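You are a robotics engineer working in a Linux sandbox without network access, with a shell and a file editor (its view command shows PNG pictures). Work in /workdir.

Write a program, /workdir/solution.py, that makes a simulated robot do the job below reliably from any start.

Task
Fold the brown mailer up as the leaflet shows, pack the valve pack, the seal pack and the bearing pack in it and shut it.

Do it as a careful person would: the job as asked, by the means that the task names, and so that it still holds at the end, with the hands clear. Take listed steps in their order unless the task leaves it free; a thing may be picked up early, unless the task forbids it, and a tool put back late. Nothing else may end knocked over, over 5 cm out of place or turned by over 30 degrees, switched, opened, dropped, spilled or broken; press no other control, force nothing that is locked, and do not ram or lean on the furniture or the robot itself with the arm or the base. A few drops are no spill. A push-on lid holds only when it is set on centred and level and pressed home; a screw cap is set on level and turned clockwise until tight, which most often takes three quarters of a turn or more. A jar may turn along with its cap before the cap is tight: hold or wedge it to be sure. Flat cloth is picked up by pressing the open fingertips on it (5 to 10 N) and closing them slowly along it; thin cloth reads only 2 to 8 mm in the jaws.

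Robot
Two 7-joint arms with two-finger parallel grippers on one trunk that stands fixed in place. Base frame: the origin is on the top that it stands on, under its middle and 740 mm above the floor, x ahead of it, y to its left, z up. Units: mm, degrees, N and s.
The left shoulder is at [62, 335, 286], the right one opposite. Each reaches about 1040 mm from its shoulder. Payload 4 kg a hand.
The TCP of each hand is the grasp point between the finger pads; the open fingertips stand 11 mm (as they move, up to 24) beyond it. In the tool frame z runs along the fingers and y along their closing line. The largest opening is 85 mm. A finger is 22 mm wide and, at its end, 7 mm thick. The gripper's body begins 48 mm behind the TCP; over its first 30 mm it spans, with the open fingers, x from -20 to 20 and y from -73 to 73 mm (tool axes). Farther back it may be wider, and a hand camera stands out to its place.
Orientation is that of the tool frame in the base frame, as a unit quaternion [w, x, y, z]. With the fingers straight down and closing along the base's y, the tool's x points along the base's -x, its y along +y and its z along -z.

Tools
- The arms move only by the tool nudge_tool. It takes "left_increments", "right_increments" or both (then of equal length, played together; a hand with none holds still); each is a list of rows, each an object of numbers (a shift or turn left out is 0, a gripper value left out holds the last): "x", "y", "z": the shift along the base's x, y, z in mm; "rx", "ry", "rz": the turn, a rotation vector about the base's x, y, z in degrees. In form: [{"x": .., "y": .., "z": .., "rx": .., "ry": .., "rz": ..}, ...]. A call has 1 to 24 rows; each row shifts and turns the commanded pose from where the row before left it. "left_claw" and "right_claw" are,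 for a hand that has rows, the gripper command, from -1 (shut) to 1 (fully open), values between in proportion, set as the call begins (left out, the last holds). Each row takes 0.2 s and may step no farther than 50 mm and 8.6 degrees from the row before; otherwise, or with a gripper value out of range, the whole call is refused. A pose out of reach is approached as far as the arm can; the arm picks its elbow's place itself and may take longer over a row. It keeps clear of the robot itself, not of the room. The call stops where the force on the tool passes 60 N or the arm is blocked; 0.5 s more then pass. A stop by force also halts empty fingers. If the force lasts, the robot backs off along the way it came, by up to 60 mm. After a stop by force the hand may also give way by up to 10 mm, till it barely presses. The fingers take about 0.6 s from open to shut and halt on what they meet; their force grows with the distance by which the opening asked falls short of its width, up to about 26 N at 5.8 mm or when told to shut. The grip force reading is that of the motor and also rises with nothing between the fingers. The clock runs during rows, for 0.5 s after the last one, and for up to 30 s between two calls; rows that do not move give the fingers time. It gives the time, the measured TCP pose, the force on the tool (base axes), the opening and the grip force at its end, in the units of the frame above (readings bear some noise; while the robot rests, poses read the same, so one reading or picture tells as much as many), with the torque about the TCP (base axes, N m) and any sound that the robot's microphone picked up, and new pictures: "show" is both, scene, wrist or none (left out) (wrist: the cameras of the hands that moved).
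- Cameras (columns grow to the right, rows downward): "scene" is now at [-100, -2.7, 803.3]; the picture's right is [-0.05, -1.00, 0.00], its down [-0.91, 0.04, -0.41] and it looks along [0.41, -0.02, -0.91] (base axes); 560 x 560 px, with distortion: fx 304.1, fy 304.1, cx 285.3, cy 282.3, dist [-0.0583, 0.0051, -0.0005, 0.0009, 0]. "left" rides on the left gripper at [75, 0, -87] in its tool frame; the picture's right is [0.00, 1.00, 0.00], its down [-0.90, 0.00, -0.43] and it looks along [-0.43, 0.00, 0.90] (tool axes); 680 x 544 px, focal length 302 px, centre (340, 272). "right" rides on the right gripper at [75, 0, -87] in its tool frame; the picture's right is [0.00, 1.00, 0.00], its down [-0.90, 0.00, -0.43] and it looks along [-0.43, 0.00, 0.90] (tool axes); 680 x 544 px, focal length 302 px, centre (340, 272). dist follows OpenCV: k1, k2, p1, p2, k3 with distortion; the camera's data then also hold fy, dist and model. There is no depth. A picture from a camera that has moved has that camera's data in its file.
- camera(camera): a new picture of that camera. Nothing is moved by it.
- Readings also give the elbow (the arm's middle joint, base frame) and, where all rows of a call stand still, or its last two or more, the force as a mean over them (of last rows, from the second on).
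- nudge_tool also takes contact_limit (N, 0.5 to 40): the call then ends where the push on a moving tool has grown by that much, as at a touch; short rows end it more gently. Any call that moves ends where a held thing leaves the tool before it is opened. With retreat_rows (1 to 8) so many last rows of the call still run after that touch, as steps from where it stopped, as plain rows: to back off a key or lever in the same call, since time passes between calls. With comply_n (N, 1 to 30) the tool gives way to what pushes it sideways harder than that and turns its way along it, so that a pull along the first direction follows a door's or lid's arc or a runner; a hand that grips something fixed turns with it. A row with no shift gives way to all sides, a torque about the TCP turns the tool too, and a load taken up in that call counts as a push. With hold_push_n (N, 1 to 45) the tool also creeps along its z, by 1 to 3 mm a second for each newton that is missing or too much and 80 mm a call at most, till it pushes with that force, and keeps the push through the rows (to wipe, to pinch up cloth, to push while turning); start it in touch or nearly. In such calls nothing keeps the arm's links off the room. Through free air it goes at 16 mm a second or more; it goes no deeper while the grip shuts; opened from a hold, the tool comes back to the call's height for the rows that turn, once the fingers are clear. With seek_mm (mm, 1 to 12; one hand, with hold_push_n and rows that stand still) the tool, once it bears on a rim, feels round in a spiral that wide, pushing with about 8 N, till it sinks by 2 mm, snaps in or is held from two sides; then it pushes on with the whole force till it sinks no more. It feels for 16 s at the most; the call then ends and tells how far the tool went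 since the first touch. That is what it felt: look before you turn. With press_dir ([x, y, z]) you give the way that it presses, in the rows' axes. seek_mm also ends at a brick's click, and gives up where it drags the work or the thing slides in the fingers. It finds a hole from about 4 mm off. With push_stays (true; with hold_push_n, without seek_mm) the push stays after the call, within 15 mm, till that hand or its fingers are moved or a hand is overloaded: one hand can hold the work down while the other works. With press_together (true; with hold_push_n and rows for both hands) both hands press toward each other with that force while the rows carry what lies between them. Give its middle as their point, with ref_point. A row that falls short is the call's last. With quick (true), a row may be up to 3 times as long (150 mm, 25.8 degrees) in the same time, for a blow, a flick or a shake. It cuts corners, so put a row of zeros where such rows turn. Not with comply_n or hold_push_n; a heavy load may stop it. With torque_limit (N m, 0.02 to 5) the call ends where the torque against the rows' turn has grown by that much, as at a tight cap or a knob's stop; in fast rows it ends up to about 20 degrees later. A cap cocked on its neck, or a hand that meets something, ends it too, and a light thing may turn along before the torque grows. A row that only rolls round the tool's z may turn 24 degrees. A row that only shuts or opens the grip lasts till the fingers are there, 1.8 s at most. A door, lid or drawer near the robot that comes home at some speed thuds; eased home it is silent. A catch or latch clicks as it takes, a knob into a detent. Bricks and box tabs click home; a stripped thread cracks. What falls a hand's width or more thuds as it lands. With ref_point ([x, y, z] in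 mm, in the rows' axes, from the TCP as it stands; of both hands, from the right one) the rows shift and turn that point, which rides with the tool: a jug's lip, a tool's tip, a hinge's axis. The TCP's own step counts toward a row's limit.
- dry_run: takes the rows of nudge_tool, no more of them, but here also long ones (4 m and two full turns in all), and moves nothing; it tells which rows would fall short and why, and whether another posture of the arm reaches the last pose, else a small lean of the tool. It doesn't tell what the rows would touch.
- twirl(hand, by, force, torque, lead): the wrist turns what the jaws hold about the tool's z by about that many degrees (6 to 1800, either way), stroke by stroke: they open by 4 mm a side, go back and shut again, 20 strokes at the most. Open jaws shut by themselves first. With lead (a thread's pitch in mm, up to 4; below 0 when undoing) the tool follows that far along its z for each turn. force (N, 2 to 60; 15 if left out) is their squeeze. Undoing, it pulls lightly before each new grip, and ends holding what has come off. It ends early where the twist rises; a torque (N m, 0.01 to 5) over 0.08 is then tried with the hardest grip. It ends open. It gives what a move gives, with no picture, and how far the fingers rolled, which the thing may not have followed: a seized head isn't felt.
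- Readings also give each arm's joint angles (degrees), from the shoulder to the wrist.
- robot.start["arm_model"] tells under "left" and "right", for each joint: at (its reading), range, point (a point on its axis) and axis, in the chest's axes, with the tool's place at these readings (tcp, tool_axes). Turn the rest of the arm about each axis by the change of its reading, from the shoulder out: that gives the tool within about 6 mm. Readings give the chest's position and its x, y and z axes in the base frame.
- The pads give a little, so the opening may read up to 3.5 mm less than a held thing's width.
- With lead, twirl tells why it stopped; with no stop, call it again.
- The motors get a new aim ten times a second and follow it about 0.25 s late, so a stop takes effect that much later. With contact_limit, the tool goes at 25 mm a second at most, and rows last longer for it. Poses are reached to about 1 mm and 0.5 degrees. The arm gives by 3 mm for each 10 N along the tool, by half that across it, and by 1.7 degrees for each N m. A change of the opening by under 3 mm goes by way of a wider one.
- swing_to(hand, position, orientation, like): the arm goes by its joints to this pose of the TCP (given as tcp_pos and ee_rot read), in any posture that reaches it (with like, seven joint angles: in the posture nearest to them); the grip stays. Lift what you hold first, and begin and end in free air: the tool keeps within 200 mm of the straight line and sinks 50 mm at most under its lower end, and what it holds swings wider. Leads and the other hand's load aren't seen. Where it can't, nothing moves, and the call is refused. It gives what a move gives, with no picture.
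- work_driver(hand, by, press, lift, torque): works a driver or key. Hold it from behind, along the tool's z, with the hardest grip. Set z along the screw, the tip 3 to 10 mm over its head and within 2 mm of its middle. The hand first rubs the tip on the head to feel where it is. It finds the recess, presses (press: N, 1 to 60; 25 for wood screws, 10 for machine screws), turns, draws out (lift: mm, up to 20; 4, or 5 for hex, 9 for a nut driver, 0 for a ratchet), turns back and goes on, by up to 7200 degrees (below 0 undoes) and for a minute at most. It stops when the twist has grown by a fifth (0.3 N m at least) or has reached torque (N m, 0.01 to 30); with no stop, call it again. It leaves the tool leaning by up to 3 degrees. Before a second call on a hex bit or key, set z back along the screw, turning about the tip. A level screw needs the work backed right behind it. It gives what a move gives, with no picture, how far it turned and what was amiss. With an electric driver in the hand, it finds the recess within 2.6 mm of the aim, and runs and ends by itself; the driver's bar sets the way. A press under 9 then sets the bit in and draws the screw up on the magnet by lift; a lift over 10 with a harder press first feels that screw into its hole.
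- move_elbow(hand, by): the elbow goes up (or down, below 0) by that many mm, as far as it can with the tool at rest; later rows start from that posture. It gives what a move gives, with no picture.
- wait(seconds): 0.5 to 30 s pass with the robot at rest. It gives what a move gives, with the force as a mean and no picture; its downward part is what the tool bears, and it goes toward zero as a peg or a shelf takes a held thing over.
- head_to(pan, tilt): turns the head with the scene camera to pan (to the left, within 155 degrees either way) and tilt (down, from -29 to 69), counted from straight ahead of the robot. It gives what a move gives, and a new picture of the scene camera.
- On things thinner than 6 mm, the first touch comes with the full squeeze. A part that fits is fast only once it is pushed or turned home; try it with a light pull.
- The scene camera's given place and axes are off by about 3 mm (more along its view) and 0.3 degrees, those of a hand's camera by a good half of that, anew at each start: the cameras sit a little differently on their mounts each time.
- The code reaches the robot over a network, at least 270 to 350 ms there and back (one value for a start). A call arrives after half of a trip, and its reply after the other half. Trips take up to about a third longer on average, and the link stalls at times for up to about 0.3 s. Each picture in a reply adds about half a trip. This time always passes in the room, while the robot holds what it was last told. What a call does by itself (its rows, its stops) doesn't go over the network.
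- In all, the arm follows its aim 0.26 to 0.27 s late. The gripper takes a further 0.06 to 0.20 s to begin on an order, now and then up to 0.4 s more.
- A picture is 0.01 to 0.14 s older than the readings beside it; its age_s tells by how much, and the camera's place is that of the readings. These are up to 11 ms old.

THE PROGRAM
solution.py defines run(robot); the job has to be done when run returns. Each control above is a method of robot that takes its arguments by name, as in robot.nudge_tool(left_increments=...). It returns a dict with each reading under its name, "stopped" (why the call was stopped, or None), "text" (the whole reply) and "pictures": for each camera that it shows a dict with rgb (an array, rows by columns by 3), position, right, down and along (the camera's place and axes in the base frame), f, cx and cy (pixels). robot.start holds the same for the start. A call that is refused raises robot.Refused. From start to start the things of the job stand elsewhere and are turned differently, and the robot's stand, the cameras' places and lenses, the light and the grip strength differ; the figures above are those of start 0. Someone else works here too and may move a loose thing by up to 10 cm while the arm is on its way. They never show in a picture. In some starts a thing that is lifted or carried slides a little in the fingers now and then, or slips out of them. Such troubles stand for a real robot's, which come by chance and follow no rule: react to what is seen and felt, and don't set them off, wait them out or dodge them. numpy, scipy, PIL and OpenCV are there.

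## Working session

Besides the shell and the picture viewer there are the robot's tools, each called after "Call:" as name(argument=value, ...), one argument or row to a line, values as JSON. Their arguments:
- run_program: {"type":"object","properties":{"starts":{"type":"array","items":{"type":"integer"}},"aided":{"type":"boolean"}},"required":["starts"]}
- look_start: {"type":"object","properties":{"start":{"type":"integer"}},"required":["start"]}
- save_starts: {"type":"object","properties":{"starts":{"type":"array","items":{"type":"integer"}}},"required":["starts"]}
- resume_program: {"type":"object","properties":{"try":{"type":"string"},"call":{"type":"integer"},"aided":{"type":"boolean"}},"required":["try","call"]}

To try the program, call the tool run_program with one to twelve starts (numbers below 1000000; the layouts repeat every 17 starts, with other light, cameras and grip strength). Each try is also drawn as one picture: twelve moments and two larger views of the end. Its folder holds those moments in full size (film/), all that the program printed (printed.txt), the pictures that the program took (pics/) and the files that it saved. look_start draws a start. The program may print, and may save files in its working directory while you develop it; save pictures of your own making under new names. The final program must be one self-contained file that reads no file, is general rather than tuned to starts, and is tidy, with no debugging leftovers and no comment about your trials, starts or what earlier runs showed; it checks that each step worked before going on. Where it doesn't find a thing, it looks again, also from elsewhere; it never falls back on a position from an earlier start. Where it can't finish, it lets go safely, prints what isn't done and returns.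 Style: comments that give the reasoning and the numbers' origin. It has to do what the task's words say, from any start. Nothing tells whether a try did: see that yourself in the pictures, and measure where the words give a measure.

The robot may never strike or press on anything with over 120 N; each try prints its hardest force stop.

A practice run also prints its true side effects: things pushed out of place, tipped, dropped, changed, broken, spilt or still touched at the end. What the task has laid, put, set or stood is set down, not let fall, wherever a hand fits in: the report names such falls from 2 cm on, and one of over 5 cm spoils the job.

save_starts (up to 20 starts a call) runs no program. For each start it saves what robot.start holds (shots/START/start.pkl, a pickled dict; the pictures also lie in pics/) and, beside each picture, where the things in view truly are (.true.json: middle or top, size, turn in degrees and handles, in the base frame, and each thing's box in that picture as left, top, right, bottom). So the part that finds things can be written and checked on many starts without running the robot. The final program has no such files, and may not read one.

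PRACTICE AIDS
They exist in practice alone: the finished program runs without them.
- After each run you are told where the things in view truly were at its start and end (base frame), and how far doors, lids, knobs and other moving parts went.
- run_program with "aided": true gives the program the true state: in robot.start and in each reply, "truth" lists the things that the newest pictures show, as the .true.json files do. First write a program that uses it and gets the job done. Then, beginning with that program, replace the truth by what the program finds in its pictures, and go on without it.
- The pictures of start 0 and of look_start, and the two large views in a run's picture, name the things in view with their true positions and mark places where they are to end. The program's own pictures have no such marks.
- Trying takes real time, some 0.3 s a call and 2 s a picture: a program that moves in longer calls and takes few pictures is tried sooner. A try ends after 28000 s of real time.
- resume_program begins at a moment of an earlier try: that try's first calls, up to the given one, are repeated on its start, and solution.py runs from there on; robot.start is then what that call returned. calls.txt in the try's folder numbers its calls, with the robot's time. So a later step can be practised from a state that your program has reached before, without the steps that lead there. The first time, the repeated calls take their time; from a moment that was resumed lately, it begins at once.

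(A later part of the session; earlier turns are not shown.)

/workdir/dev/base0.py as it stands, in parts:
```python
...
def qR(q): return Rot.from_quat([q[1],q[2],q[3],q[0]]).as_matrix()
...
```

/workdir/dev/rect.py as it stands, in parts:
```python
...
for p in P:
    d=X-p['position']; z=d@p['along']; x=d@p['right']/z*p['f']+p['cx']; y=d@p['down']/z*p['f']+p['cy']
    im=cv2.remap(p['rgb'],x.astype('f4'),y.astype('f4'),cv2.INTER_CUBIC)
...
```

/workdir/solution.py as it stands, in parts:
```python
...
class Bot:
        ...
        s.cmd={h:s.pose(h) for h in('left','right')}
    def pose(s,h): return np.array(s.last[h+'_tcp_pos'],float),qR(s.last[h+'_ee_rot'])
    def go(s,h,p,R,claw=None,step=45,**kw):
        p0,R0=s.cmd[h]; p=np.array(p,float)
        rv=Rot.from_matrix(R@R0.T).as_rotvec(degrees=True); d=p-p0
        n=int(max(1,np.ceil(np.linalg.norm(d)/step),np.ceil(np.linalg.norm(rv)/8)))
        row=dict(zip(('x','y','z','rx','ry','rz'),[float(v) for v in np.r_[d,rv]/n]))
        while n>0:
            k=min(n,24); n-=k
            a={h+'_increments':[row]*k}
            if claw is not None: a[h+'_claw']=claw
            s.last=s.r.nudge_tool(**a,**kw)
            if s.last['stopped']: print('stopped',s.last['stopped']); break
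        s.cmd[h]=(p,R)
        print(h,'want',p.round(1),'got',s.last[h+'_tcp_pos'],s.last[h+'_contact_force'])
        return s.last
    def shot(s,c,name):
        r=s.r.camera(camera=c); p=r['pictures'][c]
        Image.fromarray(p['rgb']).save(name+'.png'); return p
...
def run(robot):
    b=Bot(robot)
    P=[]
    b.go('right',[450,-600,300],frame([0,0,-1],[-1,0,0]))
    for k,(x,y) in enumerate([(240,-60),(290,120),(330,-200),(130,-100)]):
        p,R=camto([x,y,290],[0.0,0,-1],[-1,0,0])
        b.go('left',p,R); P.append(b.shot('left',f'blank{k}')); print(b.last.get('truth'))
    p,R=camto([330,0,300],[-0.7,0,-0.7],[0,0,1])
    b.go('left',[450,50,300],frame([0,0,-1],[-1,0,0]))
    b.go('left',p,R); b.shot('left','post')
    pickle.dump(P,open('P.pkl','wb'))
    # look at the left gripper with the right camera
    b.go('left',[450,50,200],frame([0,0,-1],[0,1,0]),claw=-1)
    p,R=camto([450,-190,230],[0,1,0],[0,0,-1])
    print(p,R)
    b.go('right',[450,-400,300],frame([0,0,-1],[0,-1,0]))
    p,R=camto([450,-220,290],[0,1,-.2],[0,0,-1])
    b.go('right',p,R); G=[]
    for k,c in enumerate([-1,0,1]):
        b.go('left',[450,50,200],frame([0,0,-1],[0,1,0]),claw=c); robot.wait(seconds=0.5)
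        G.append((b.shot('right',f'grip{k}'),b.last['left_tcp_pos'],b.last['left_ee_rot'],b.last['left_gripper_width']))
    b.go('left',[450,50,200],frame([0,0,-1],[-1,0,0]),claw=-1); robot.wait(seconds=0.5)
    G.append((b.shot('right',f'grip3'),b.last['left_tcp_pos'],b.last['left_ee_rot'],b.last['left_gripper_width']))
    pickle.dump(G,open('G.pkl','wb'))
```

View /workdir/pics/rect.png

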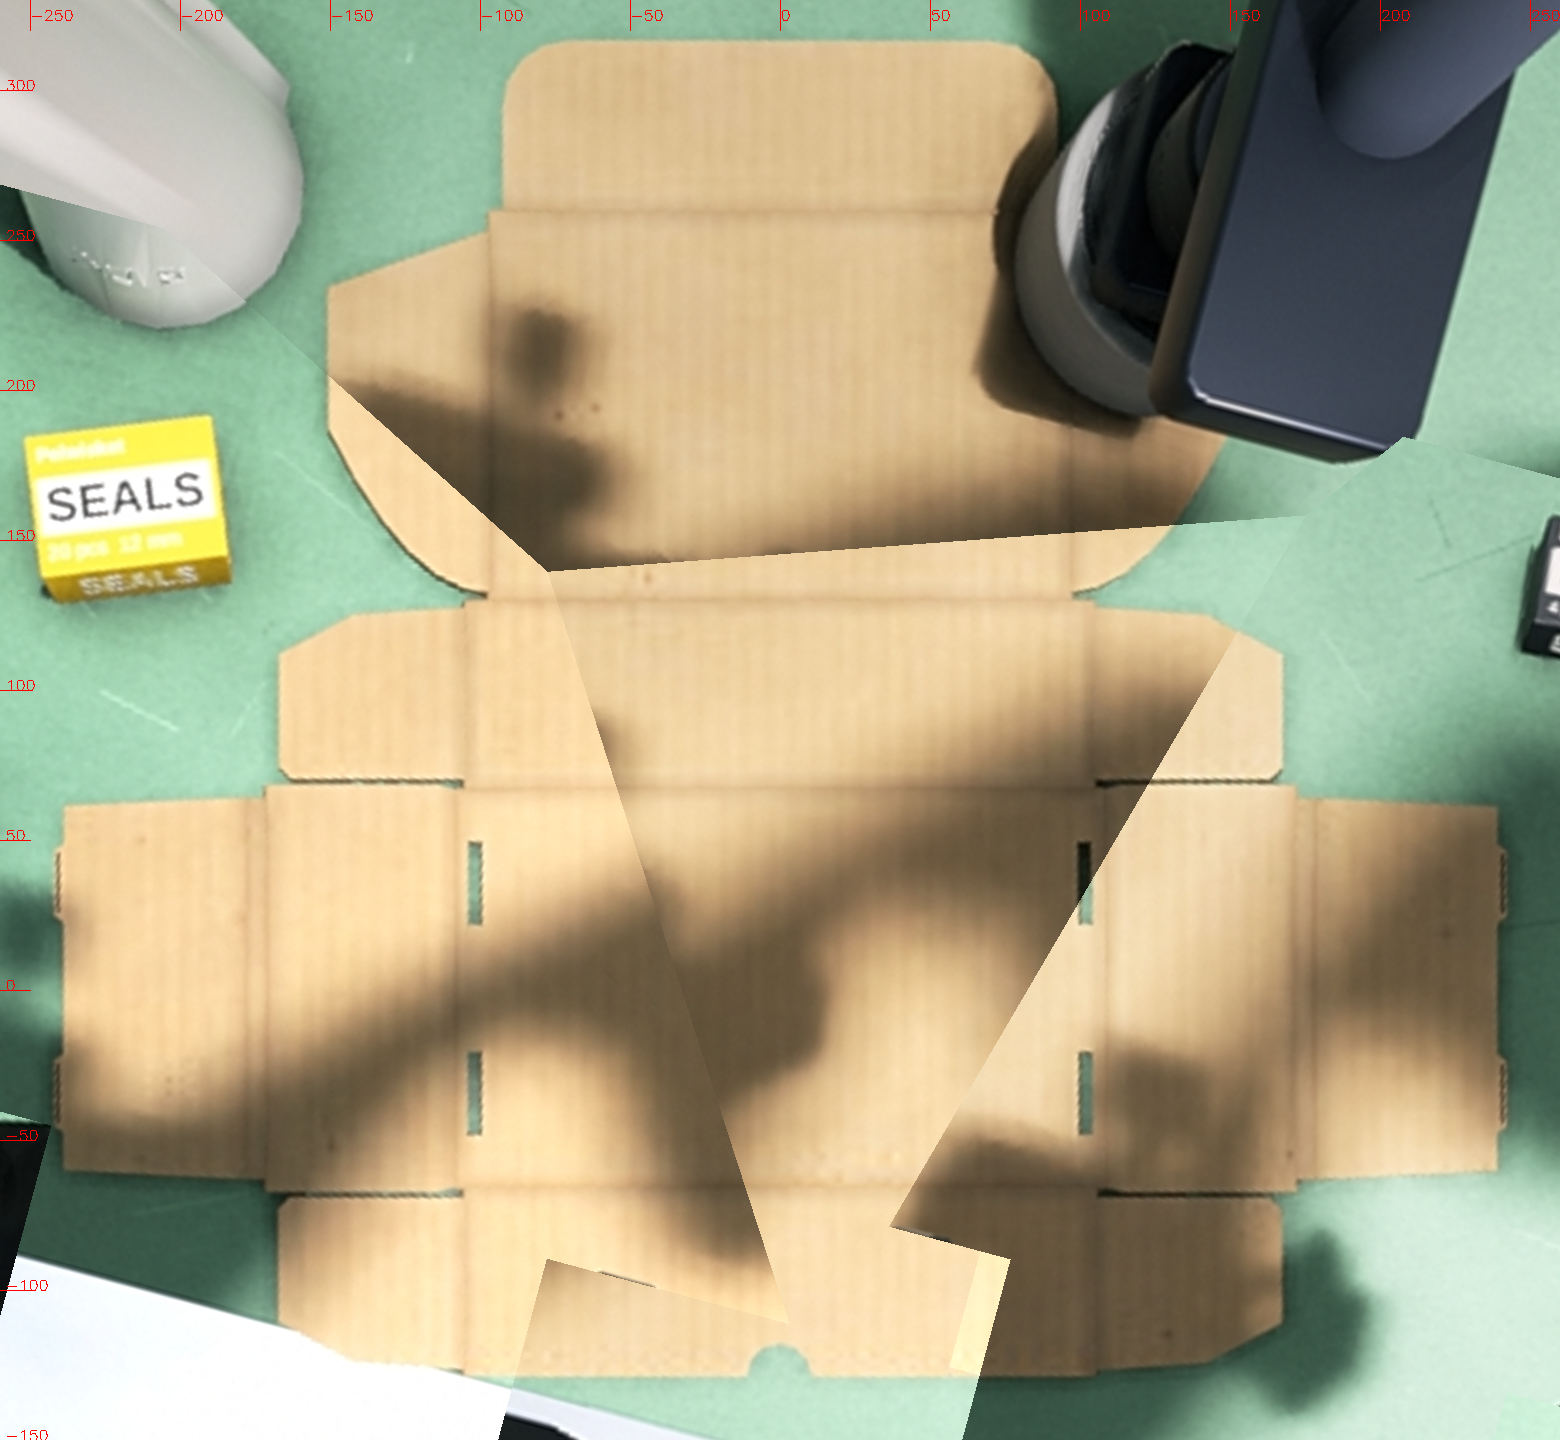

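View /workdir/pics/m3.png

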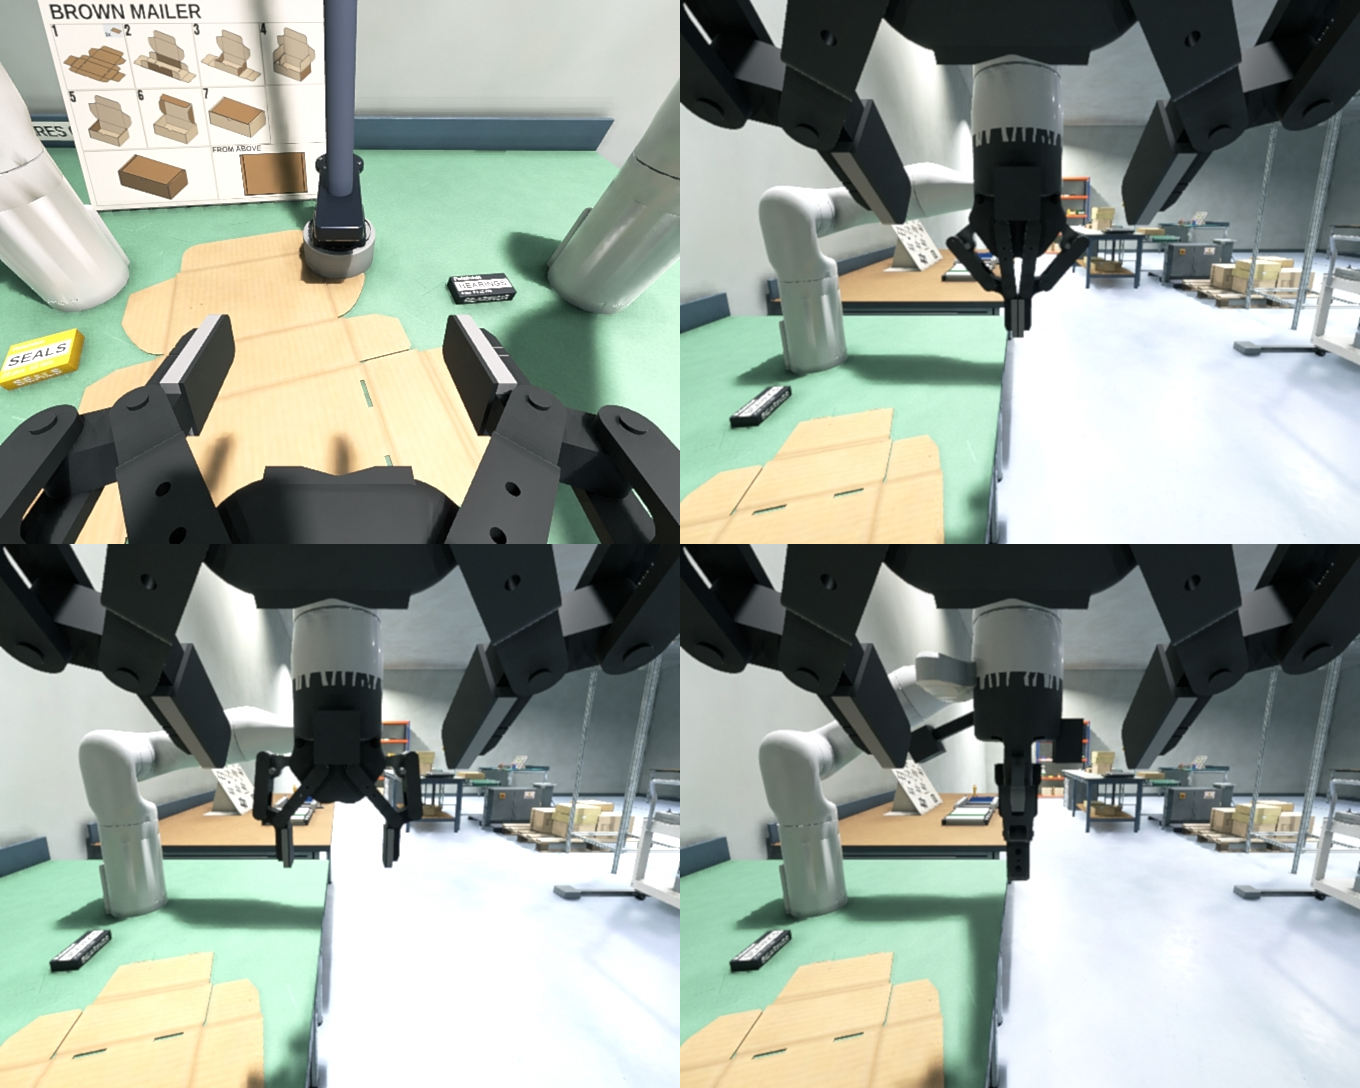

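```bash
cd /workdir; cat > dev/grip.py <<'EOF'
import numpy as np, cv2, pickle,sys
sys.path.insert(0,'dev')
from base0 import *
G=pickle.load(open('runs/003_start12/G.pkl','rb'))
S=4; outs=[]
for k,(p,t,q,w) in enumerate(G):
    if k==1: continue
    R=qR(q); a=np.arange(-85,85 if k<3 else 100,1/S) if k else np.arange(-70,70,1/S); z=np.arange(-170,35,1/S)
    aa,zz=np.meshgrid(a,z)
    X=np.array(t)+aa[...,None]*R[:,1 if k<3 else 0]+zz[...,None]*R[:,2]
    d=X-p['position']; zc=d@p['along']; x=d@p['right']/zc*p['f']+p['cx']; y=d@p['down']/zc*p['f']+p['cy']
    im=cv2.remap(p['rgb'],x.astype('f4'),y.astype('f4'),cv2.INTER_CUBIC)
    im=(255*(im/255.)**.5).astype(np.uint8)
    for u in range(-80,101,20):
        c=int((u-a[0])*S); cv2.line(im,(c,0),(c,2000),(255,0,0),1); cv2.putText(im,str(u),(c,12),0,.4,(255,255,0))
    for u in range(-160,31,20):
        c=int((u-z[0])*S); cv2.line(im,(0,c),(2000,c),(255,0,0),1); cv2.putText(im,str(u),(0,c),0,.4,(255,255,0))
    outs.append(im); print(w)
Image.fromarray(np.hstack(outs)).save('pics/m3.png')
EOF
python3 dev/grip.py
```

```text
0.0
85.0
0.0
```

View /workdir/pics/m3.png

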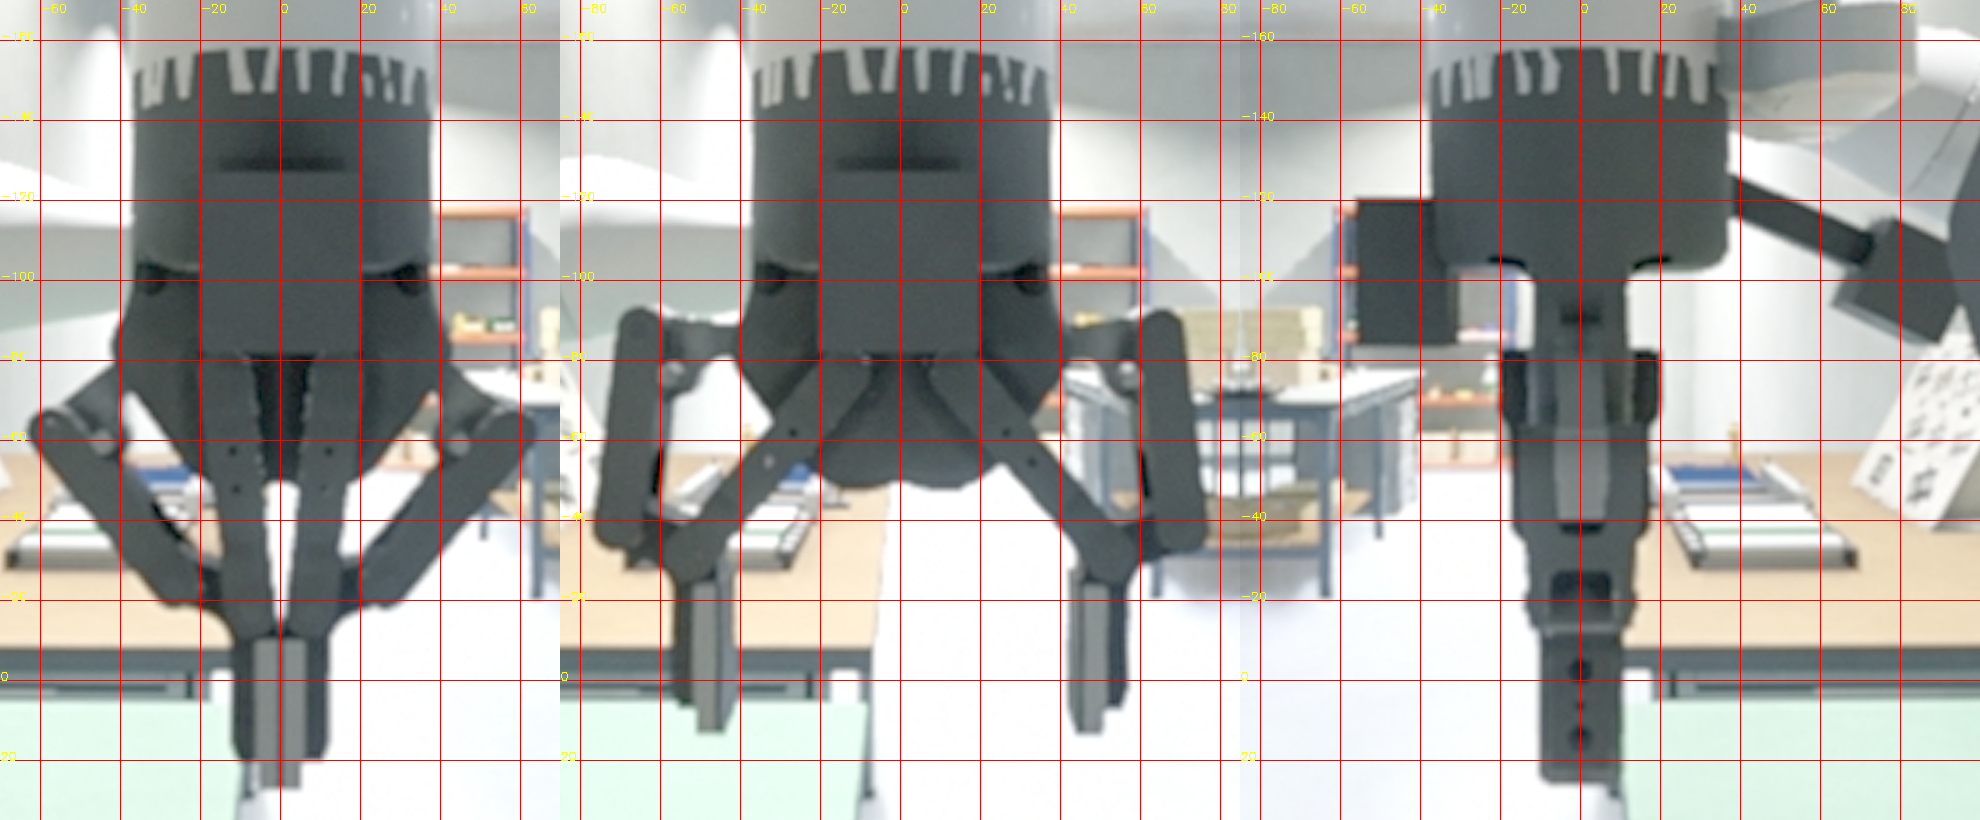

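```bash
cd /workdir
cat > dev/base1.py <<'EOF'
import numpy as np, cv2, json, pickle, time
from scipy.spatial.transform import Rotation as Rot
from PIL import Image
np.set_printoptions(precision=1,suppress=True,linewidth=200)
TIP=24.5
def unit(v):
    v=np.asarray(v,float); return v/np.linalg.norm(v)
def qR(q): return Rot.from_quat([q[1],q[2],q[3],q[0]]).as_matrix()
def Rq(R):
    q=Rot.from_matrix(R).as_quat(); return [float(q[3]),float(q[0]),float(q[1]),float(q[2])]
def frame(z,x):
    z=unit(z); x=np.asarray(x,float); x=unit(x-z*(x@z)); return np.column_stack([x,np.cross(z,x),z])
def rot(ax,deg): return Rot.from_rotvec(unit(ax)*deg,degrees=True).as_matrix()
def sd(a): return np.sin(np.radians(a))
def cd(a): return np.cos(np.radians(a))
class Bot:
    def __init__(s,robot):
        s.r=robot; s.last=robot.start
        s.cmd={h:s.pose(h) for h in('left','right')}
        s.T={}; s.upd(robot.start)
    def upd(s,r):
        for t in r.get('truth') or []: s.T[t['name'].replace('brown mailer ','')]=t
    def pose(s,h): return np.array(s.last[h+'_tcp_pos'],float),qR(s.last[h+'_ee_rot'])
    def F(s,h): return np.array(s.last[h+'_contact_force'],float)
    def path(s,paths,claw={},step=45,rstep=8,still=0,**kw):
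        hs=list(paths); n=max(len(p) for p in paths.values()); rows={h:[] for h in hs}; cur={h:s.cmd[h] for h in hs}
        for i in range(n):
            D={}
            for h in hs:
                p,R=paths[h][min(i,len(paths[h])-1)]; p0,R0=cur[h]
                D[h]=np.r_[np.array(p,float)-p0,Rot.from_matrix(R@R0.T).as_rotvec(degrees=True)]; cur[h]=(np.array(p,float),R)
            k=int(max(1,*[np.ceil(max(np.linalg.norm(d[:3])/step,np.linalg.norm(d[3:])/rstep)) for d in D.values()]))
            for h in hs: rows[h]+=[dict(zip(('x','y','z','rx','ry','rz'),map(float,D[h]/k)))]*k
        for h in hs: rows[h]+=[{'x':0.}]*still
        N=len(rows[hs[0]])
        for i in range(0,N,24):
            a={h+'_increments':rows[h][i:i+24] for h in hs}
            for h,c in claw.items(): a[h+'_claw']=c
            s.last=s.r.nudge_tool(**a,**kw)
            if s.last['stopped']:
                if 'contact_limit' not in kw: print('STOP',s.last['stopped'])
                for h in hs: s.cmd[h]=s.pose(h)
                return s.last['stopped']
        for h in hs:
            s.cmd[h]=cur[h] if not ('hold_push_n' in kw or 'comply_n' in kw) else s.pose(h)
            e=s.pose(h)[0]-cur[h][0]
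            if np.linalg.norm(e)>6: print('SHORT',h,e,[l for l in s.last['text'].split('\n') if ':' not in l[:28]]); s.cmd[h]=s.pose(h)
    def go(s,h,*poses,claw=None,**kw): return s.path({h:list(poses)},{} if claw is None else {h:claw},**kw)
    def shot(s,c='scene',name=None):
        r=s.r.camera(camera=c); s.upd(r); p=r['pictures'][c]
        if name: Image.fromarray(p['rgb']).save(name+'.png')
        s.seen={t['name'].replace('brown mailer ',''):t for t in r.get('truth') or []}
        return p
    def angles(s,c='scene',name=None):
        s.shot(c,name)
        m=s.seen.get('brown mailer')
        print('  ANG',{k:t['now'] for k,t in s.seen.items() if 'now' in t and abs(t['now'])>0.5},m and (m['centre'],m['yaw'],m['tilt']))
    def setM(s):
        m=s.T['brown mailer']; s.M=rot([0,0,1],m['yaw']); s.o=np.array([*m['centre'][:2],0.])
    def P(s,pt,z=(0,0,-1),x=(0,1,0),off=(0,0,TIP)):
        R=s.M@frame(z,x); return s.o+s.M@np.array(pt,float)-R@np.array(off,float),R
    def loc(s,h,off=(0,0,TIP)):
        p,R=s.pose(h); return s.M.T@(p+R@np.array(off,float)-s.o)
    def rep(s,h,tag='',off=(0,0,TIP)):
        print(tag,h,'at',s.loc(h,off),'F',s.M.T@s.F(h),'w',s.last[h+'_gripper_width'],[l for l in s.last['text'].split('\n') if 'sound' in l or 'hear' in l])
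EOF
cat dev/base1.py > solution.py; cat >> solution.py <<'EOF'
def run(robot):
    b=Bot(robot); b.setM()
    zr=(sd(25),0,-cd(25))
    b.path({'right':[b.P((-70,30,150),zr,(-1,0,0))],'left':[b.P((60,-140,150),x=(0,-1,0))]},{'left':-1,'right':-1})
    b.go('right',b.P((-70,30,15),zr,(-1,0,0)))
    print(b.go('right',b.P((-70,30,0),zr,(-1,0,0)),contact_limit=5,step=3)); b.rep('right'); print(b.last['text'])
    p,R=b.cmd['right']; b.go('right',(p+[0,0,-3],R),still=2); b.rep('right')
    off=(-11,0,TIP)
    L=lambda v,w:b.P((60,v,w),x=(0,-1,0),off=off)
    b.go('left',L(-136,10)); b.rep('left','above',off)
    print(b.go('left',L(-136,-4),contact_limit=3,step=2)); b.rep('left','table',off)
    b.go('left',L(-136,0.7),still=2); b.rep('left','up',off)
    print(b.go('left',L(-122,0.7),contact_limit=4,step=2)); b.rep('left','edge',off)
    v0=b.loc('left',off)[1]; r=-66.5-v0-0.5
    for a in [3,6,10,20,30,45]:
        b.go('left',L(-66.5-r*cd(a),0.7+r*sd(a)-a/8),still=3); b.rep('left',f'a{a}',off)
        if a in (10,45): b.angles()
    for v in [-100,-90,-80,-70,-68]:
        b.go('left',L(v,40),still=3); b.rep('left',f'v{v}',off)
    b.angles()
    b.go('left',L(-110,40),still=3); b.angles(); robot.wait(seconds=10); b.angles()
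    for a in (110,130,150):
        b.go('left',L(-85,45))
        for a2 in range(90,a+1,10):
            b.go('left',L(-66.5-45*cd(a2)-1.5*sd(a2),1.5+45*sd(a2)-1.5*cd(a2)),still=3); b.rep('left',f'a{a2}',off)
        b.angles()
        b.go('left',*[L(-66.5-45*cd(a2)-1.5*sd(a2),1.5+45*sd(a2)-1.5*cd(a2)) for a2 in range(a,89,-10)],L(-110,45)); b.angles()
    robot.wait(seconds=20); b.angles()
EOF
```

```text
(no output)
```

Call:
run_program(
  starts=[12],
  aided=true,
)

```text
start 12: the program ran to its end; ended at 123 s after 60 calls; force stops 0; side effects: spares mailer is still touched; picture: runs/004_start12/film.png
truly, at the start (base frame, mm): brown mailer middle [265.0, -62.0, 2.0], turned 105.0 degrees; valve pack middle [279.0, -392.0, 10.0], turned 102.0 degrees; brown mailer inside top [262.0, -63.0, 3.0], turned 105.0 degrees; seal pack middle [171.0, -310.0, 9.0], turned 112.0 degrees; bearing pack middle [71.0, 183.0, 9.0], turned 96.0 degrees; brown mailer left inner wall middle [320.0, -264.0, 2.0], turned to 0.0 degrees (shut 90.0, open 0.0); brown mailer front wall middle [360.0, -36.0, 2.0], turned to 0.0 degrees (shut 90.0, open 0.0); brown mailer left front ear middle [394.0, -167.0, 2.0], turned to -0.0 degrees (shut 90.0, open 0.0); brown mailer left wall top middle [311.0, -231.0, 2.0], turned to 0.0 degrees (shut 90.0, open 0.0); brown mailer left outer wall middle [302.0, -197.0, 2.0], turned to 0.0 degrees (shut 90.0, open 0.0); brown mailer right front ear middle [324.0, 93.0, 2.0], turned to -0.0 degrees (shut 90.0, open 0.0); brown mailer left back ear middle [207.0, -217.0, 2.0], turned to 0.0 degrees (shut 90.0, open 0.0)
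truly, at the end (base frame, mm): brown mailer middle [265.0, -62.0, 2.0], turned 105.0 degrees; valve pack middle [279.0, -392.0, 10.0], turned 102.0 degrees; brown mailer inside top [262.0, -63.0, 3.0], turned 105.0 degrees; seal pack middle [171.0, -310.0, 9.0], turned 112.0 degrees; bearing pack middle [71.0, 183.0, 9.0], turned 96.0 degrees; brown mailer left outer wall middle [302.0, -197.0, 2.0], turned to 0.0 degrees (shut 90.0, open 0.0); brown mailer left back ear middle [207.0, -217.0, 2.0], turned to 0.0 degrees (shut 90.0, open 0.0); brown mailer right outer wall middle [229.0, 73.0, 2.0], turned to 0.0 degrees (shut 90.0, open 0.0); brown mailer right front ear middle [324.0, 94.0, 2.0], turned to -0.0 degrees (shut 90.0, open 0.0); brown mailer left wall top middle [311.0, -231.0, 2.0], turned to -0.0 degrees (shut 90.0, open 0.0); brown mailer right wall top middle [220.0, 107.0, 2.0], turned to -0.0 degrees (shut 90.0, open 0.0); brown mailer back wall middle [171.0, -87.0, 2.0], turned to 0.0 degrees (shut 90.0, open 0.0); brown mailer right inner wall middle [211.0, 140.0, 2.0], turned to -0.0 degrees (shut 90.0, open 0.0); brown mailer left inner wall middle [320.0, -264.0, 2.0], turned to -0.0 degrees (shut 90.0, open 0.0); brown mailer left front ear middle [394.0, -167.0, 2.0], turned to 0.0 degrees (shut 90.0, open 0.0); brown mailer front wall middle [360.0, -36.0, 2.0], turned to 0.0 degrees (shut 90.0, open 0.0)
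truly, parts that move: brown mailer left inner wall turns from 90 (shut) to 0 (open) degrees: 0 at the start, 0 to 0 on the way, -0 at the end; brown mailer front wall turns from 90 (shut) to 0 (open) degrees: 0 at the start, 0 to 0 on the way, 0 at the end; brown mailer left front ear turns from 90 (shut) to 0 (open) degrees: -0 at the start, -0 to -0 on the way, 0 at the end; brown mailer left wall top turns from 90 (shut) to 0 (open) degrees: 0 at the start, 0 to 0 on the way, -0 at the end; brown mailer left outer wall turns from 90 (shut) to 0 (open) degrees: 0 at the start, 0 to 0 on the way, 0 at the end; brown mailer right front ear turns from 90 (shut) to 0 (open) degrees: -0 at the start, -0 to -0 on the way, -0 at the end; brown mailer left back ear turns from 90 (shut) to 0 (open) degrees: 0 at the start, 0 to 0 on the way, 0 at the end; brown mailer left lid wing turns from 90 (shut) to 0 (open) degrees: 0 at the start, 0 to 0 on the way, 0 at the end
proached as far as the arm can: row 1 (row 1: joint 6, 7 at its end (1 is at the shoulder); short by 11.0 mm and 6.0 degrees)', "left joints allow a turn about the tool's z of: [0.0, -360.0]"]
a90 left at [107.2 -47.6  49.8] F [-0.4  0.2  0.2] w 0.0 []
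SHORT left [-32.3  46.6   4.4] ['left hand out of reach, approached as far as the arm can: row 1 (row 1: joint 6, 7 at its end (1 is at the shoulder); short by 14.0 mm and 8.0 degrees)', "left joints allow a turn about the tool's z of: [0.0, -360.0]"]
a100 left at [107.  -46.1  49.6] F [-0.4  1.1 -0.4] w 0.0 []
SHORT left [-26.2  47.6   6.5] ['left hand out of reach, approached as far as the arm can: row 1 (row 1: joint 6, 7 at its end (1 is at the shoulder); short by 14.0 mm and 8.0 degrees)', "left joints allow a turn about the tool's z of: [0.0, -360.0]"]
a110 left at [106.5 -44.6  49.9] F [-0.3 -0.1  0.3] w 0.0 []
SHORT left [-19.2  49.6   9.6] ['left hand out of reach, approached as far as the arm can: row 1 (row 1: joint 6, 7 at its end (1 is at the shoulder); short by 14.0 mm and 8.0 degrees)', "left joints allow a turn about the tool's z of: [0.0, -360.0]"]
a120 left at [106.5 -44.7  49.9] F [ 0.2  0.1 -0.3] w 0.0 []
SHORT left [-13.9  51.8  14.6] ['left hand out of reach, approached as far as the arm can: row 1 (row 1: joint 6, 7 at its end (1 is at the shoulder); short by 14.0 mm and 8.0 degrees)', "left joints allow a turn about the tool's z of: [0.0, -360.0]"]
a130 left at [107.4 -43.7  50.6] F [-0.   0.3 -0.7] w 0.0 []
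SHORT left [-9.6 52.6 20.2] ['left hand out of reach, approached as far as the arm can: row 1 (row 1: joint 6, 7 at its end (1 is at the shoulder); short by 14.0 mm and 7.0 degrees)', "left joints allow a turn about the tool's z of: [0.0, -360.0]"]
a140 left at [107.  -42.4  50.9] F [-0.3  0.1  0.2] w 0.0 []
SHORT left [-6.  52.9 25.4] ['left hand out of reach, approached as far as the arm can: row 1 (row 1: joint 6, 7 at its end (1 is at the shoulder); short by 14.0 mm and 7.0 degrees)', "left joints allow a turn about the tool's z of: [0.0, -360.0]"]
a150 left at [106.4 -41.1  49.8] F [ 0.7 -0.3  0.3] w 0.0 []
  ANG {} ([265.0, -62.0, 2.0], 105.0, 0)
SHORT left [-85.9  32.1   5.7] ['left hand out of reach, approached as far as the arm can: row 1 (row 1: joint 6, 7 at its end (1 is at the shoulder); short by 14.0 mm and 7.0 degrees)', "left joints allow a turn about the tool's z of: [0.0, -360.0]"]
  ANG {} ([265.0, -62.0, 2.0], 105.0, 0)
  ANG {} ([265.0, -62.0, 2.0], 105.0, 0)
```

```bash
cd /workdir; head -c 3500 runs/004_start12/printed.txt; cat > dev/kin.py <<'EOF'
class Arm:
    def __init__(s,start,h):
        m=start['arm_model'][h]; s.q0=np.array(m['at']); s.rng=np.array(m['range'])
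        C=np.array(start['chest axes']).T; c=np.array(start['chest position'])
        s.pt=np.array(m['point'])@C.T+c; s.ax=np.array([unit(a) for a in m['axis']])@C.T
        s.tcp=C@np.array(m['tcp'])+c; s.R=C@np.array(m['tool_axes']).T
        s.K=np.array([np.cross(np.eye(3),a) for a in s.ax]); s.K2=s.K@s.K
    def fk(s,q):
        d=np.radians(q-s.q0); Rs=np.eye(3)+np.sin(d)[:,None,None]*s.K+(1-np.cos(d))[:,None,None]*s.K2
        R=np.eye(3); t=np.zeros(3); P=np.empty((7,3)); A=np.empty((7,3))
        for i in range(7):
            P[i]=R@s.pt[i]+t; A[i]=R@s.ax[i]
            R=R@Rs[i]; t=P[i]-R@s.pt[i]
        return R@s.tcp+t,R@s.R,P,A
    def ik(s,p,R,q,it=60,pref=None):
        q=np.array(q,float)
        for _ in range(it):
            p1,R1,P,A=s.fk(q)
            e=np.r_[p-p1,200*Rot.from_matrix(R@R1.T).as_rotvec()]
            if np.linalg.norm(e)<0.3: return q
            J=np.vstack([np.cross(A,p1-P).T,200*A.T])
            Jp=J.T@np.linalg.inv(J@J.T+100*np.eye(6))
            dq=np.degrees(Jp@e)
            if pref is not None and _<it/2: dq+=(np.eye(7)-Jp@J)@(pref-q)*.3
            dq*=min(1,20/np.abs(dq).max()); q=np.clip(q+dq,s.rng[:,0]+3,s.rng[:,1]-3)
EOF
python3 - <<'EOF'
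import sys; sys.path.insert(0,'dev')
exec(open('dev/base1.py').read()); exec(open('dev/kin.py').read())
s0=pickle.load(open('shots/0/start.pkl','rb'))
for h in ('left','right'):
    a=Arm(s0,h)
    p,R,P,A=a.fk(np.zeros(7)); print(h,p,R.round(2),P,A.round(2),sep='\n')
    for i in range(17):
        s=pickle.load(open(f'shots/{i}/start.pkl','rb')); q=np.array(s[h+'_joint angles'])
        print(i,q,a.fk(q)[0]-s[h+'_tcp_pos'],s[h+'_elbow'])
EOF
```

```text
SHORT right [  78.  -127.7   46.7] ['left hand out of reach, approached as far as the arm can: row 12 (row 12: joint 6, 7 at its end (1 is at the shoulder); short by 9.0 mm and 8.0 degrees)', "left joints allow a turn about the tool's z of: [0.0, -360.0]", "right joints allow a turn about the tool's z of: [70.0, -270.0]"]
SHORT left [ 73.7 -31.8  63.2] ['left hand out of reach, approached as far as the arm can: row 12 (row 12: joint 6, 7 at its end (1 is at the shoulder); short by 9.0 mm and 8.0 degrees)', "left joints allow a turn about the tool's z of: [0.0, -360.0]", "right joints allow a turn about the tool's z of: [70.0, -270.0]"]
stopped in row 5 (right hand): the force on the tool changed by as much as was asked; the commanded pose now lies on the row's line, as far along as the tool got
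 right at [-70.1  30.6   6.8] F [-0.6 -0.4  1.6] w 0.2 []
time_s: 8.5
left_tcp_pos: [458.2, 0.4, 237.9]
left_ee_rot: [0.003, 0.683, 0.73, 0.002]
left_contact_force: [0.3, 0.2, -0.3]
left_torque: [0.01, 0.02, -0.01]
left_gripper_width: 0.0
left_gripper_force: 21.4
left_joint angles: [9.6, 75.4, -115.1, 75.9, 81.1, 117.3, 175.3]
left_elbow: [460.6, 276.9, 394.8]
right_tcp_pos: [256.4, -147.7, 29.0]
right_ee_rot: [-0.131, 0.773, -0.596, -0.174]
right_contact_force: [0.5, -0.5, 1.6]
right_torque: [-0.03, -0.01, -0.02]
right_gripper_width: 0.2
right_gripper_force: 17.2
right_joint angles: [-17.6, 46.7, -43.6, 144.8, -65.1, -5.5, -25.8]
right_elbow: [347.9, -429.1, 579.0]
right joints allow a turn about the tool's z of: [170.0, -350.0]
chest position: [0.3, -0.1, 285.9]
chest axes: [[1.0, 0.0, 0.0], [0.0, 1.0, 0.0], [0.0, 0.0, 1.0]]
head pan, tilt: [-14.4, 68.8]
stopped in row 5 (right hand): the force on the tool changed by as much as was asked; the commanded pose now lies on the row's line, as far along as the tool got
 right at [-70.   30.5   6.6] F [-0.8  0.5  9. ] w 0.2 []
SHORT left [ 64.3 -33.1 200.6] ['left hand out of reach, approached as far as the arm can: row 1 (row 1: joint 6, 7 at its end (1 is at the shoulder); short by 18.0 mm and 7.0 degrees)', "left joints allow a turn about the tool's z of: [0.0, -360.0]"]
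above left at [   0.5 -198.5  210.6] F [0.7 0.5 0.6] w 0.0 []
SHORT left [-41.5  26.1  84.6] ["left joints allow a turn about the tool's z of: [0.0, -360.0]"]
None
table left at [  87.3 -107.8   80.4] F [ 0.2  0.6 -0.9] w 0.0 []
SHORT left [-42.6  25.3  78.9] ['left hand out of reach, approached as far as the arm can: row 1 (row 1: joint 6, 7 at its end (1 is at the shoulder); short by 13.0 mm and 7.0 degrees)', "left joints allow a turn about the tool's z of: [0.0, -360.0]"]
up left at [  86.8 -106.5   79.4] F [0.2 0.4 0.4] w 0.0 []
SHORT left [-69.9  38.8  52.3] ["left joints allow a turn about the tool's z of: [0.0, -360.0]"]
None
edge left at [108.6 -69.9  52.2] F [0.3 0.2 0.2] w 0.0 []
SHORT left [-19.9  52.7  52.7] ['left hand out of reach, approached as far as the arm can: row 1 (row 1: joint 6, 7 at its end (1 is at the shoulder); short by 16.0 mm and 7.0 degrees)', "left joints allow a turn about the tool's z of: [0.0, -360.0]"]
a3 left at [109.1 -69.2  52.4] F [-0.4  0.  -0.6] w 0.0 []
SHORT left [-20.8  52.8  53. ] ['left hand out of reach, approached as far as the arm can: row 1 (row 1: joint 6, 7 at its end (1 is at the shoulder); short by 15.0 mm and 7.0 degrees)', "left joints allow a turn about the tool's z of: [0.0, -360.0]"]
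a6 left at [109.5 -68.3  52.4] F [-0.1 -0.1  0. ] w 0.0 []
SHORT left [-20.7  53.   53.3] left
[  60.   328.7 1330.5]
[[-1. -0. -0.]
 [ 0. -1. -0.]
 [-0. -0.  1.]]
[[  60.1  330.   157.6]
 [  60.1  335.4  285.9]
 [  60.   341.8  496.3]
 [  60.   335.4  706.7]
 [  60.   329.   915.2]
 [  59.9  328.8 1021. ]
 [  59.9  328.6 1188.5]]
[[ 0.  0. -1.]
 [ 0.  1.  0.]
 [-0. -0.  1.]
 [ 0.  1.  0.]
 [-0. -0.  1.]
 [ 0.  1.  0.]
 [-0. -0.  1.]]
0 [ 21.8  26.  -19.1  80.2   8.5  75.2 138.7] [0.2 0.4 0.3] [233.3, 269.3, 664.0]
1 [-18.9  29.9 -49.4  90.7  23.7  70.4 145.2] [ 0.2 -0.3  0.5] [253.5, 404.5, 652.2]
2 [ 25.4  39.6 -17.5  52.3  11.   89.4 140.9] [-0.3 -0.3  0.5] [303.1, 222.4, 610.5]
3 [ -28.    22.2   14.5   88.4   -5.8   70.1 -136.6] [ 0.1 -0.2  0.5] [196.7, 409.0, 673.1]
4 [-43.1  28.8 -89.5  95.4  28.9  85.  130.9] [ 0.4 -0.2  0.2] [194.5, 474.1, 656.5]
5 [  30.    21.4   67.3   98.2  -20.5   74.2 -138.4] [ 0.1 -0.   0.2] [205.0, 258.1, 674.6]
6 [ 48.4  24.5   2.   87.9  -0.9  67.6 133.7] [ 0.3 -0.6 -0. ] [180.6, 200.3, 670.1]
7 [  14.3   27.5   58.1   75.9  -23.1   88.8 -138.8] [ 0.1 -0.3  0.3] [253.0, 292.7, 656.7]
8 [ 14.3  24.6 -27.4  80.9  11.3  77.3 138. ] [-0.6 -0.2 -0. ] [228.6, 291.6, 666.9]
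9 [ 24.3  30.1 -20.2  79.9  10.5  71.9 134.8] [-0.1 -0.1 -0.2] [252.8, 249.3, 651.6]
10 [ 53.7  26.3   5.3  77.7  -2.4  76.1 131.7] [ 0.  -0.   0.2] [176.7, 184.1, 663.5]
11 [ 35.2  41.9  -0.7  43.7   0.5  94.4 144.3] [0.4 0.5 0. ] [293.5, 174.5, 600.4]
12 [ 33.6  44.6 -10.5  39.8   7.4  96.  139.6] [0.5 0.5 0.8] [308.2, 170.5, 590.3]
13 [ -20.8   25.    23.8   84.1  -10.3   73.  -134.4] [-0.1  0.5  0.6] [224.6, 401.6, 664.1]
14 [ 40.4  47.9   3.9  31.3  -2.9 100.9 141.7] [0.  0.4 0.2] [303.4, 133.7, 567.2]
15 [  -3.1   18.7   35.9   83.4  -11.    81.4 -140.8] [ 0.4 -0.3  0.3] [198.4, 343.6, 680.2]
16 [ 51.   24.9   3.1  80.2  -1.4  74.9 132.2] [ 0.3 -0.4  0.7] [175.6, 195.1, 668.8]
right
[  60.  -328.6 1330.7]
[[-1. -0. -0.]
 [ 0. -1. -0.]
 [-0. -0.  1.]]
[[  59.9 -330.   157.6]
 [  59.9 -335.4  285.9]
 [  60.  -341.7  496.3]
 [  59.9 -335.4  706.7]
 [  59.9 -329.   915.2]
 [  59.9 -328.8 1021.2]
 [  60.  -328.7 1188.7]]
[[ 0.  0.  1.]
 [ 0.  1.  0.]
 [ 0.  0. -1.]
 [ 0.  1. -0.]
 [ 0. -0. -1.]
 [ 0.  1.  0.]
 [ 0.  0. -1.]]
0 [-127.9  -46.1  -77.    99.9  -44.7   92.3 -125.9] [-0.1  0.2  0.3] [241.4, -81.0, 575.3]
1 [  0.1  21.6 -39.9  84.8  13.9  78.6 139.3] [-0.3  0.3  0.1] [212.0, -338.4, 678.6]
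2 [  19.4   14.    51.4   92.4  -11.1   78.9 -146.7] [ 0.3  0.1 -0. ] [164.0, -301.4, 693.8]
3 [ 45.2  23.9  -2.9  85.9   1.2  70.2 131.8] [-0.4  0.4  0.5] [183.5, -212.6, 670.1]
4 [ -8.9  21.4 -44.8  96.4  16.   68.9 140.3] [-0.3 -0.3 -0.1] [207.2, -362.4, 678.0]
5 [ 47.5  23.6  -0.3  82.5   0.1  73.9 132.2] [-0.3  0.4  0.2] [175.5, -207.9, 670.1]
6 [   5.6   17.    38.9   96.6  -11.3   70.3 -144.1] [ 0.1 -0.5  0.3] [186.9, -322.9, 688.6]
7 [ 39.6  19.2  -5.8  88.7   2.2  72.1 134.3] [-0.1  0.2  0.2] [170.5, -243.6, 684.5]
8 [-30.   26.5 -55.1  94.9  22.8  70.6 150. ] [0.5 0.3 0.4] [214.1, -427.7, 663.8]
9 [  27.6   16.3   55.7   94.   -13.8   77.  -149.9] [-0.4 -0.3  0.4] [173.6, -281.5, 688.9]
10 [ -13.5   28.7   28.5   84.8  -14.1   70.1 -136.1] [ 0.   0.4 -0.2] [258.1, -383.0, 653.6]
11 [  10.    23.6   45.7   96.7  -18.1   67.4 -139.5] [0.3 0.5 0.2] [233.6, -309.1, 669.6]
12 [  27.6   20.2   61.7   97.1  -18.5   73.9 -142.2] [-0.6 -0.2 -0.1] [202.4, -265.5, 678.4]
13 [ 47.2  23.8   0.6  87.5  -0.3  68.7 133.5] [-0.3  0.1 -0.2] [177.1, -208.6, 672.0]
14 [ -23.6   24.    18.7   81.    -7.7   76.2 -137.3] [ 0.2  0.  -0.1] [213.5, -402.3, 670.2]
15 [ 49.   22.4   1.4  73.   -0.5  84.5 132.3] [0.3 0.1 0.6] [169.7, -215.0, 677.1]
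16 [ -20.9   13.    20.2  105.1   -5.    62.8 -137.1] [-0.4 -0.2 -0.1] [147.8, -370.6, 694.1]
```

```bash
cd /workdir; cat >> dev/kin.py <<'EOF'
    def natural(s,p,R):
        w=p-R[:,2]*310-s.pt[0]; az=np.degrees(np.arctan2(w[1],w[0]))*s.ax[0][2]
        best=None
        for j5,j6 in((0,70),(70,50),(-70,50),(0,-30)):
          for j7 in(-120,0,120):
            pref=np.array([az,35,0,100,j5,j6,j7]); q=s.ik(p,R,pref,pref=np.array([az,35,0,100,0,50,0]))
            if q is None: continue
            c=abs(q[2])+.3*abs(q[4])+5*np.maximum(0,25-(np.minimum(q-s.rng[:,0],s.rng[:,1]-q))).sum()
            if best is None or c<best[0]: best=(c,q)
        return best and best[1]
def swing(s,h,pose,like=None):
    a=Arm(s.r.start,h) if 'arm_model' in s.r.start else ARMS[h]
    q=a.natural(*pose) if like is None else like
    s.last=s.r.swing_to(hand=h,position=[float(v) for v in pose[0]],orientation=Rq(pose[1]),like=[float(v) for v in q])
    print('swing',h,q,np.array(s.last[h+'_joint angles']),s.pose(h)[0]-pose[0],s.last['stopped'])
    s.cmd[h]=pose
Bot.swing=swing
EOF
cat dev/base1.py dev/kin.py > solution.py; cat >> solution.py <<'EOF'
def run(robot):
    b=Bot(robot); b.setM()
    zr=(sd(15),0,-cd(15))
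    b.swing('left',b.P((60,-140,150),x=(0,-1,0)))
    b.swing('right',b.P((-70,30,150),zr,(0,-1,0)))
    b.path({'right':[b.P((-70,30,15),zr,(0,-1,0))],'left':[b.P((60,-140,150),x=(0,-1,0))]},{'left':-1,'right':-1})
    b.go('right',b.P((-70,30,0),zr,(0,-1,0)),contact_limit=5,step=3); b.rep('right')
    p,R=b.cmd['right']; b.go('right',(p+[0,0,-5],R),still=2); b.rep('right')
    off=(-11,0,TIP)
    L=lambda v,w:b.P((60,v,w),x=(0,-1,0),off=off)
    b.go('left',L(-136,10)); b.rep('left','above',off)
    b.go('left',L(-136,-4),contact_limit=3,step=2); b.rep('left','table',off)
    b.go('left',L(-136,0.3),still=2); b.rep('left','up',off)
    b.go('left',L(-122,0.3),contact_limit=4,step=2); b.rep('left','edge',off)
    v0=b.loc('left',off)[1]; r=-66.5-v0-0.5
    for a in [3,6,10,20,30,45]:
        b.go('left',L(-66.5-r*cd(a),0.3+r*sd(a)-a/8),still=3); b.rep('left',f'a{a}',off)
        if a in (10,45): b.angles()
    for v in [-100,-90,-80,-70,-68]:
        b.go('left',L(v,40),still=3); b.rep('left',f'v{v}',off)
    b.angles()
    b.go('left',L(-125,30),still=3); b.angles(); robot.wait(seconds=10); b.angles()
    for a in (110,130,150):
        b.go('left',L(-85,45))
        for a2 in range(90,a+1,10):
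            b.go('left',L(-66.5-45*cd(a2)-1.5*sd(a2),1.5+45*sd(a2)-1.5*cd(a2)),still=3); b.rep('left',f'a{a2}',off)
        b.angles()
        b.go('left',*[L(-66.5-45*cd(a2)-1.5*sd(a2),1.5+45*sd(a2)-1.5*cd(a2)) for a2 in range(a,89,-10)],L(-120,40)); b.angles()
    robot.wait(seconds=20); b.angles()
EOF
```

```text
(no output)
```

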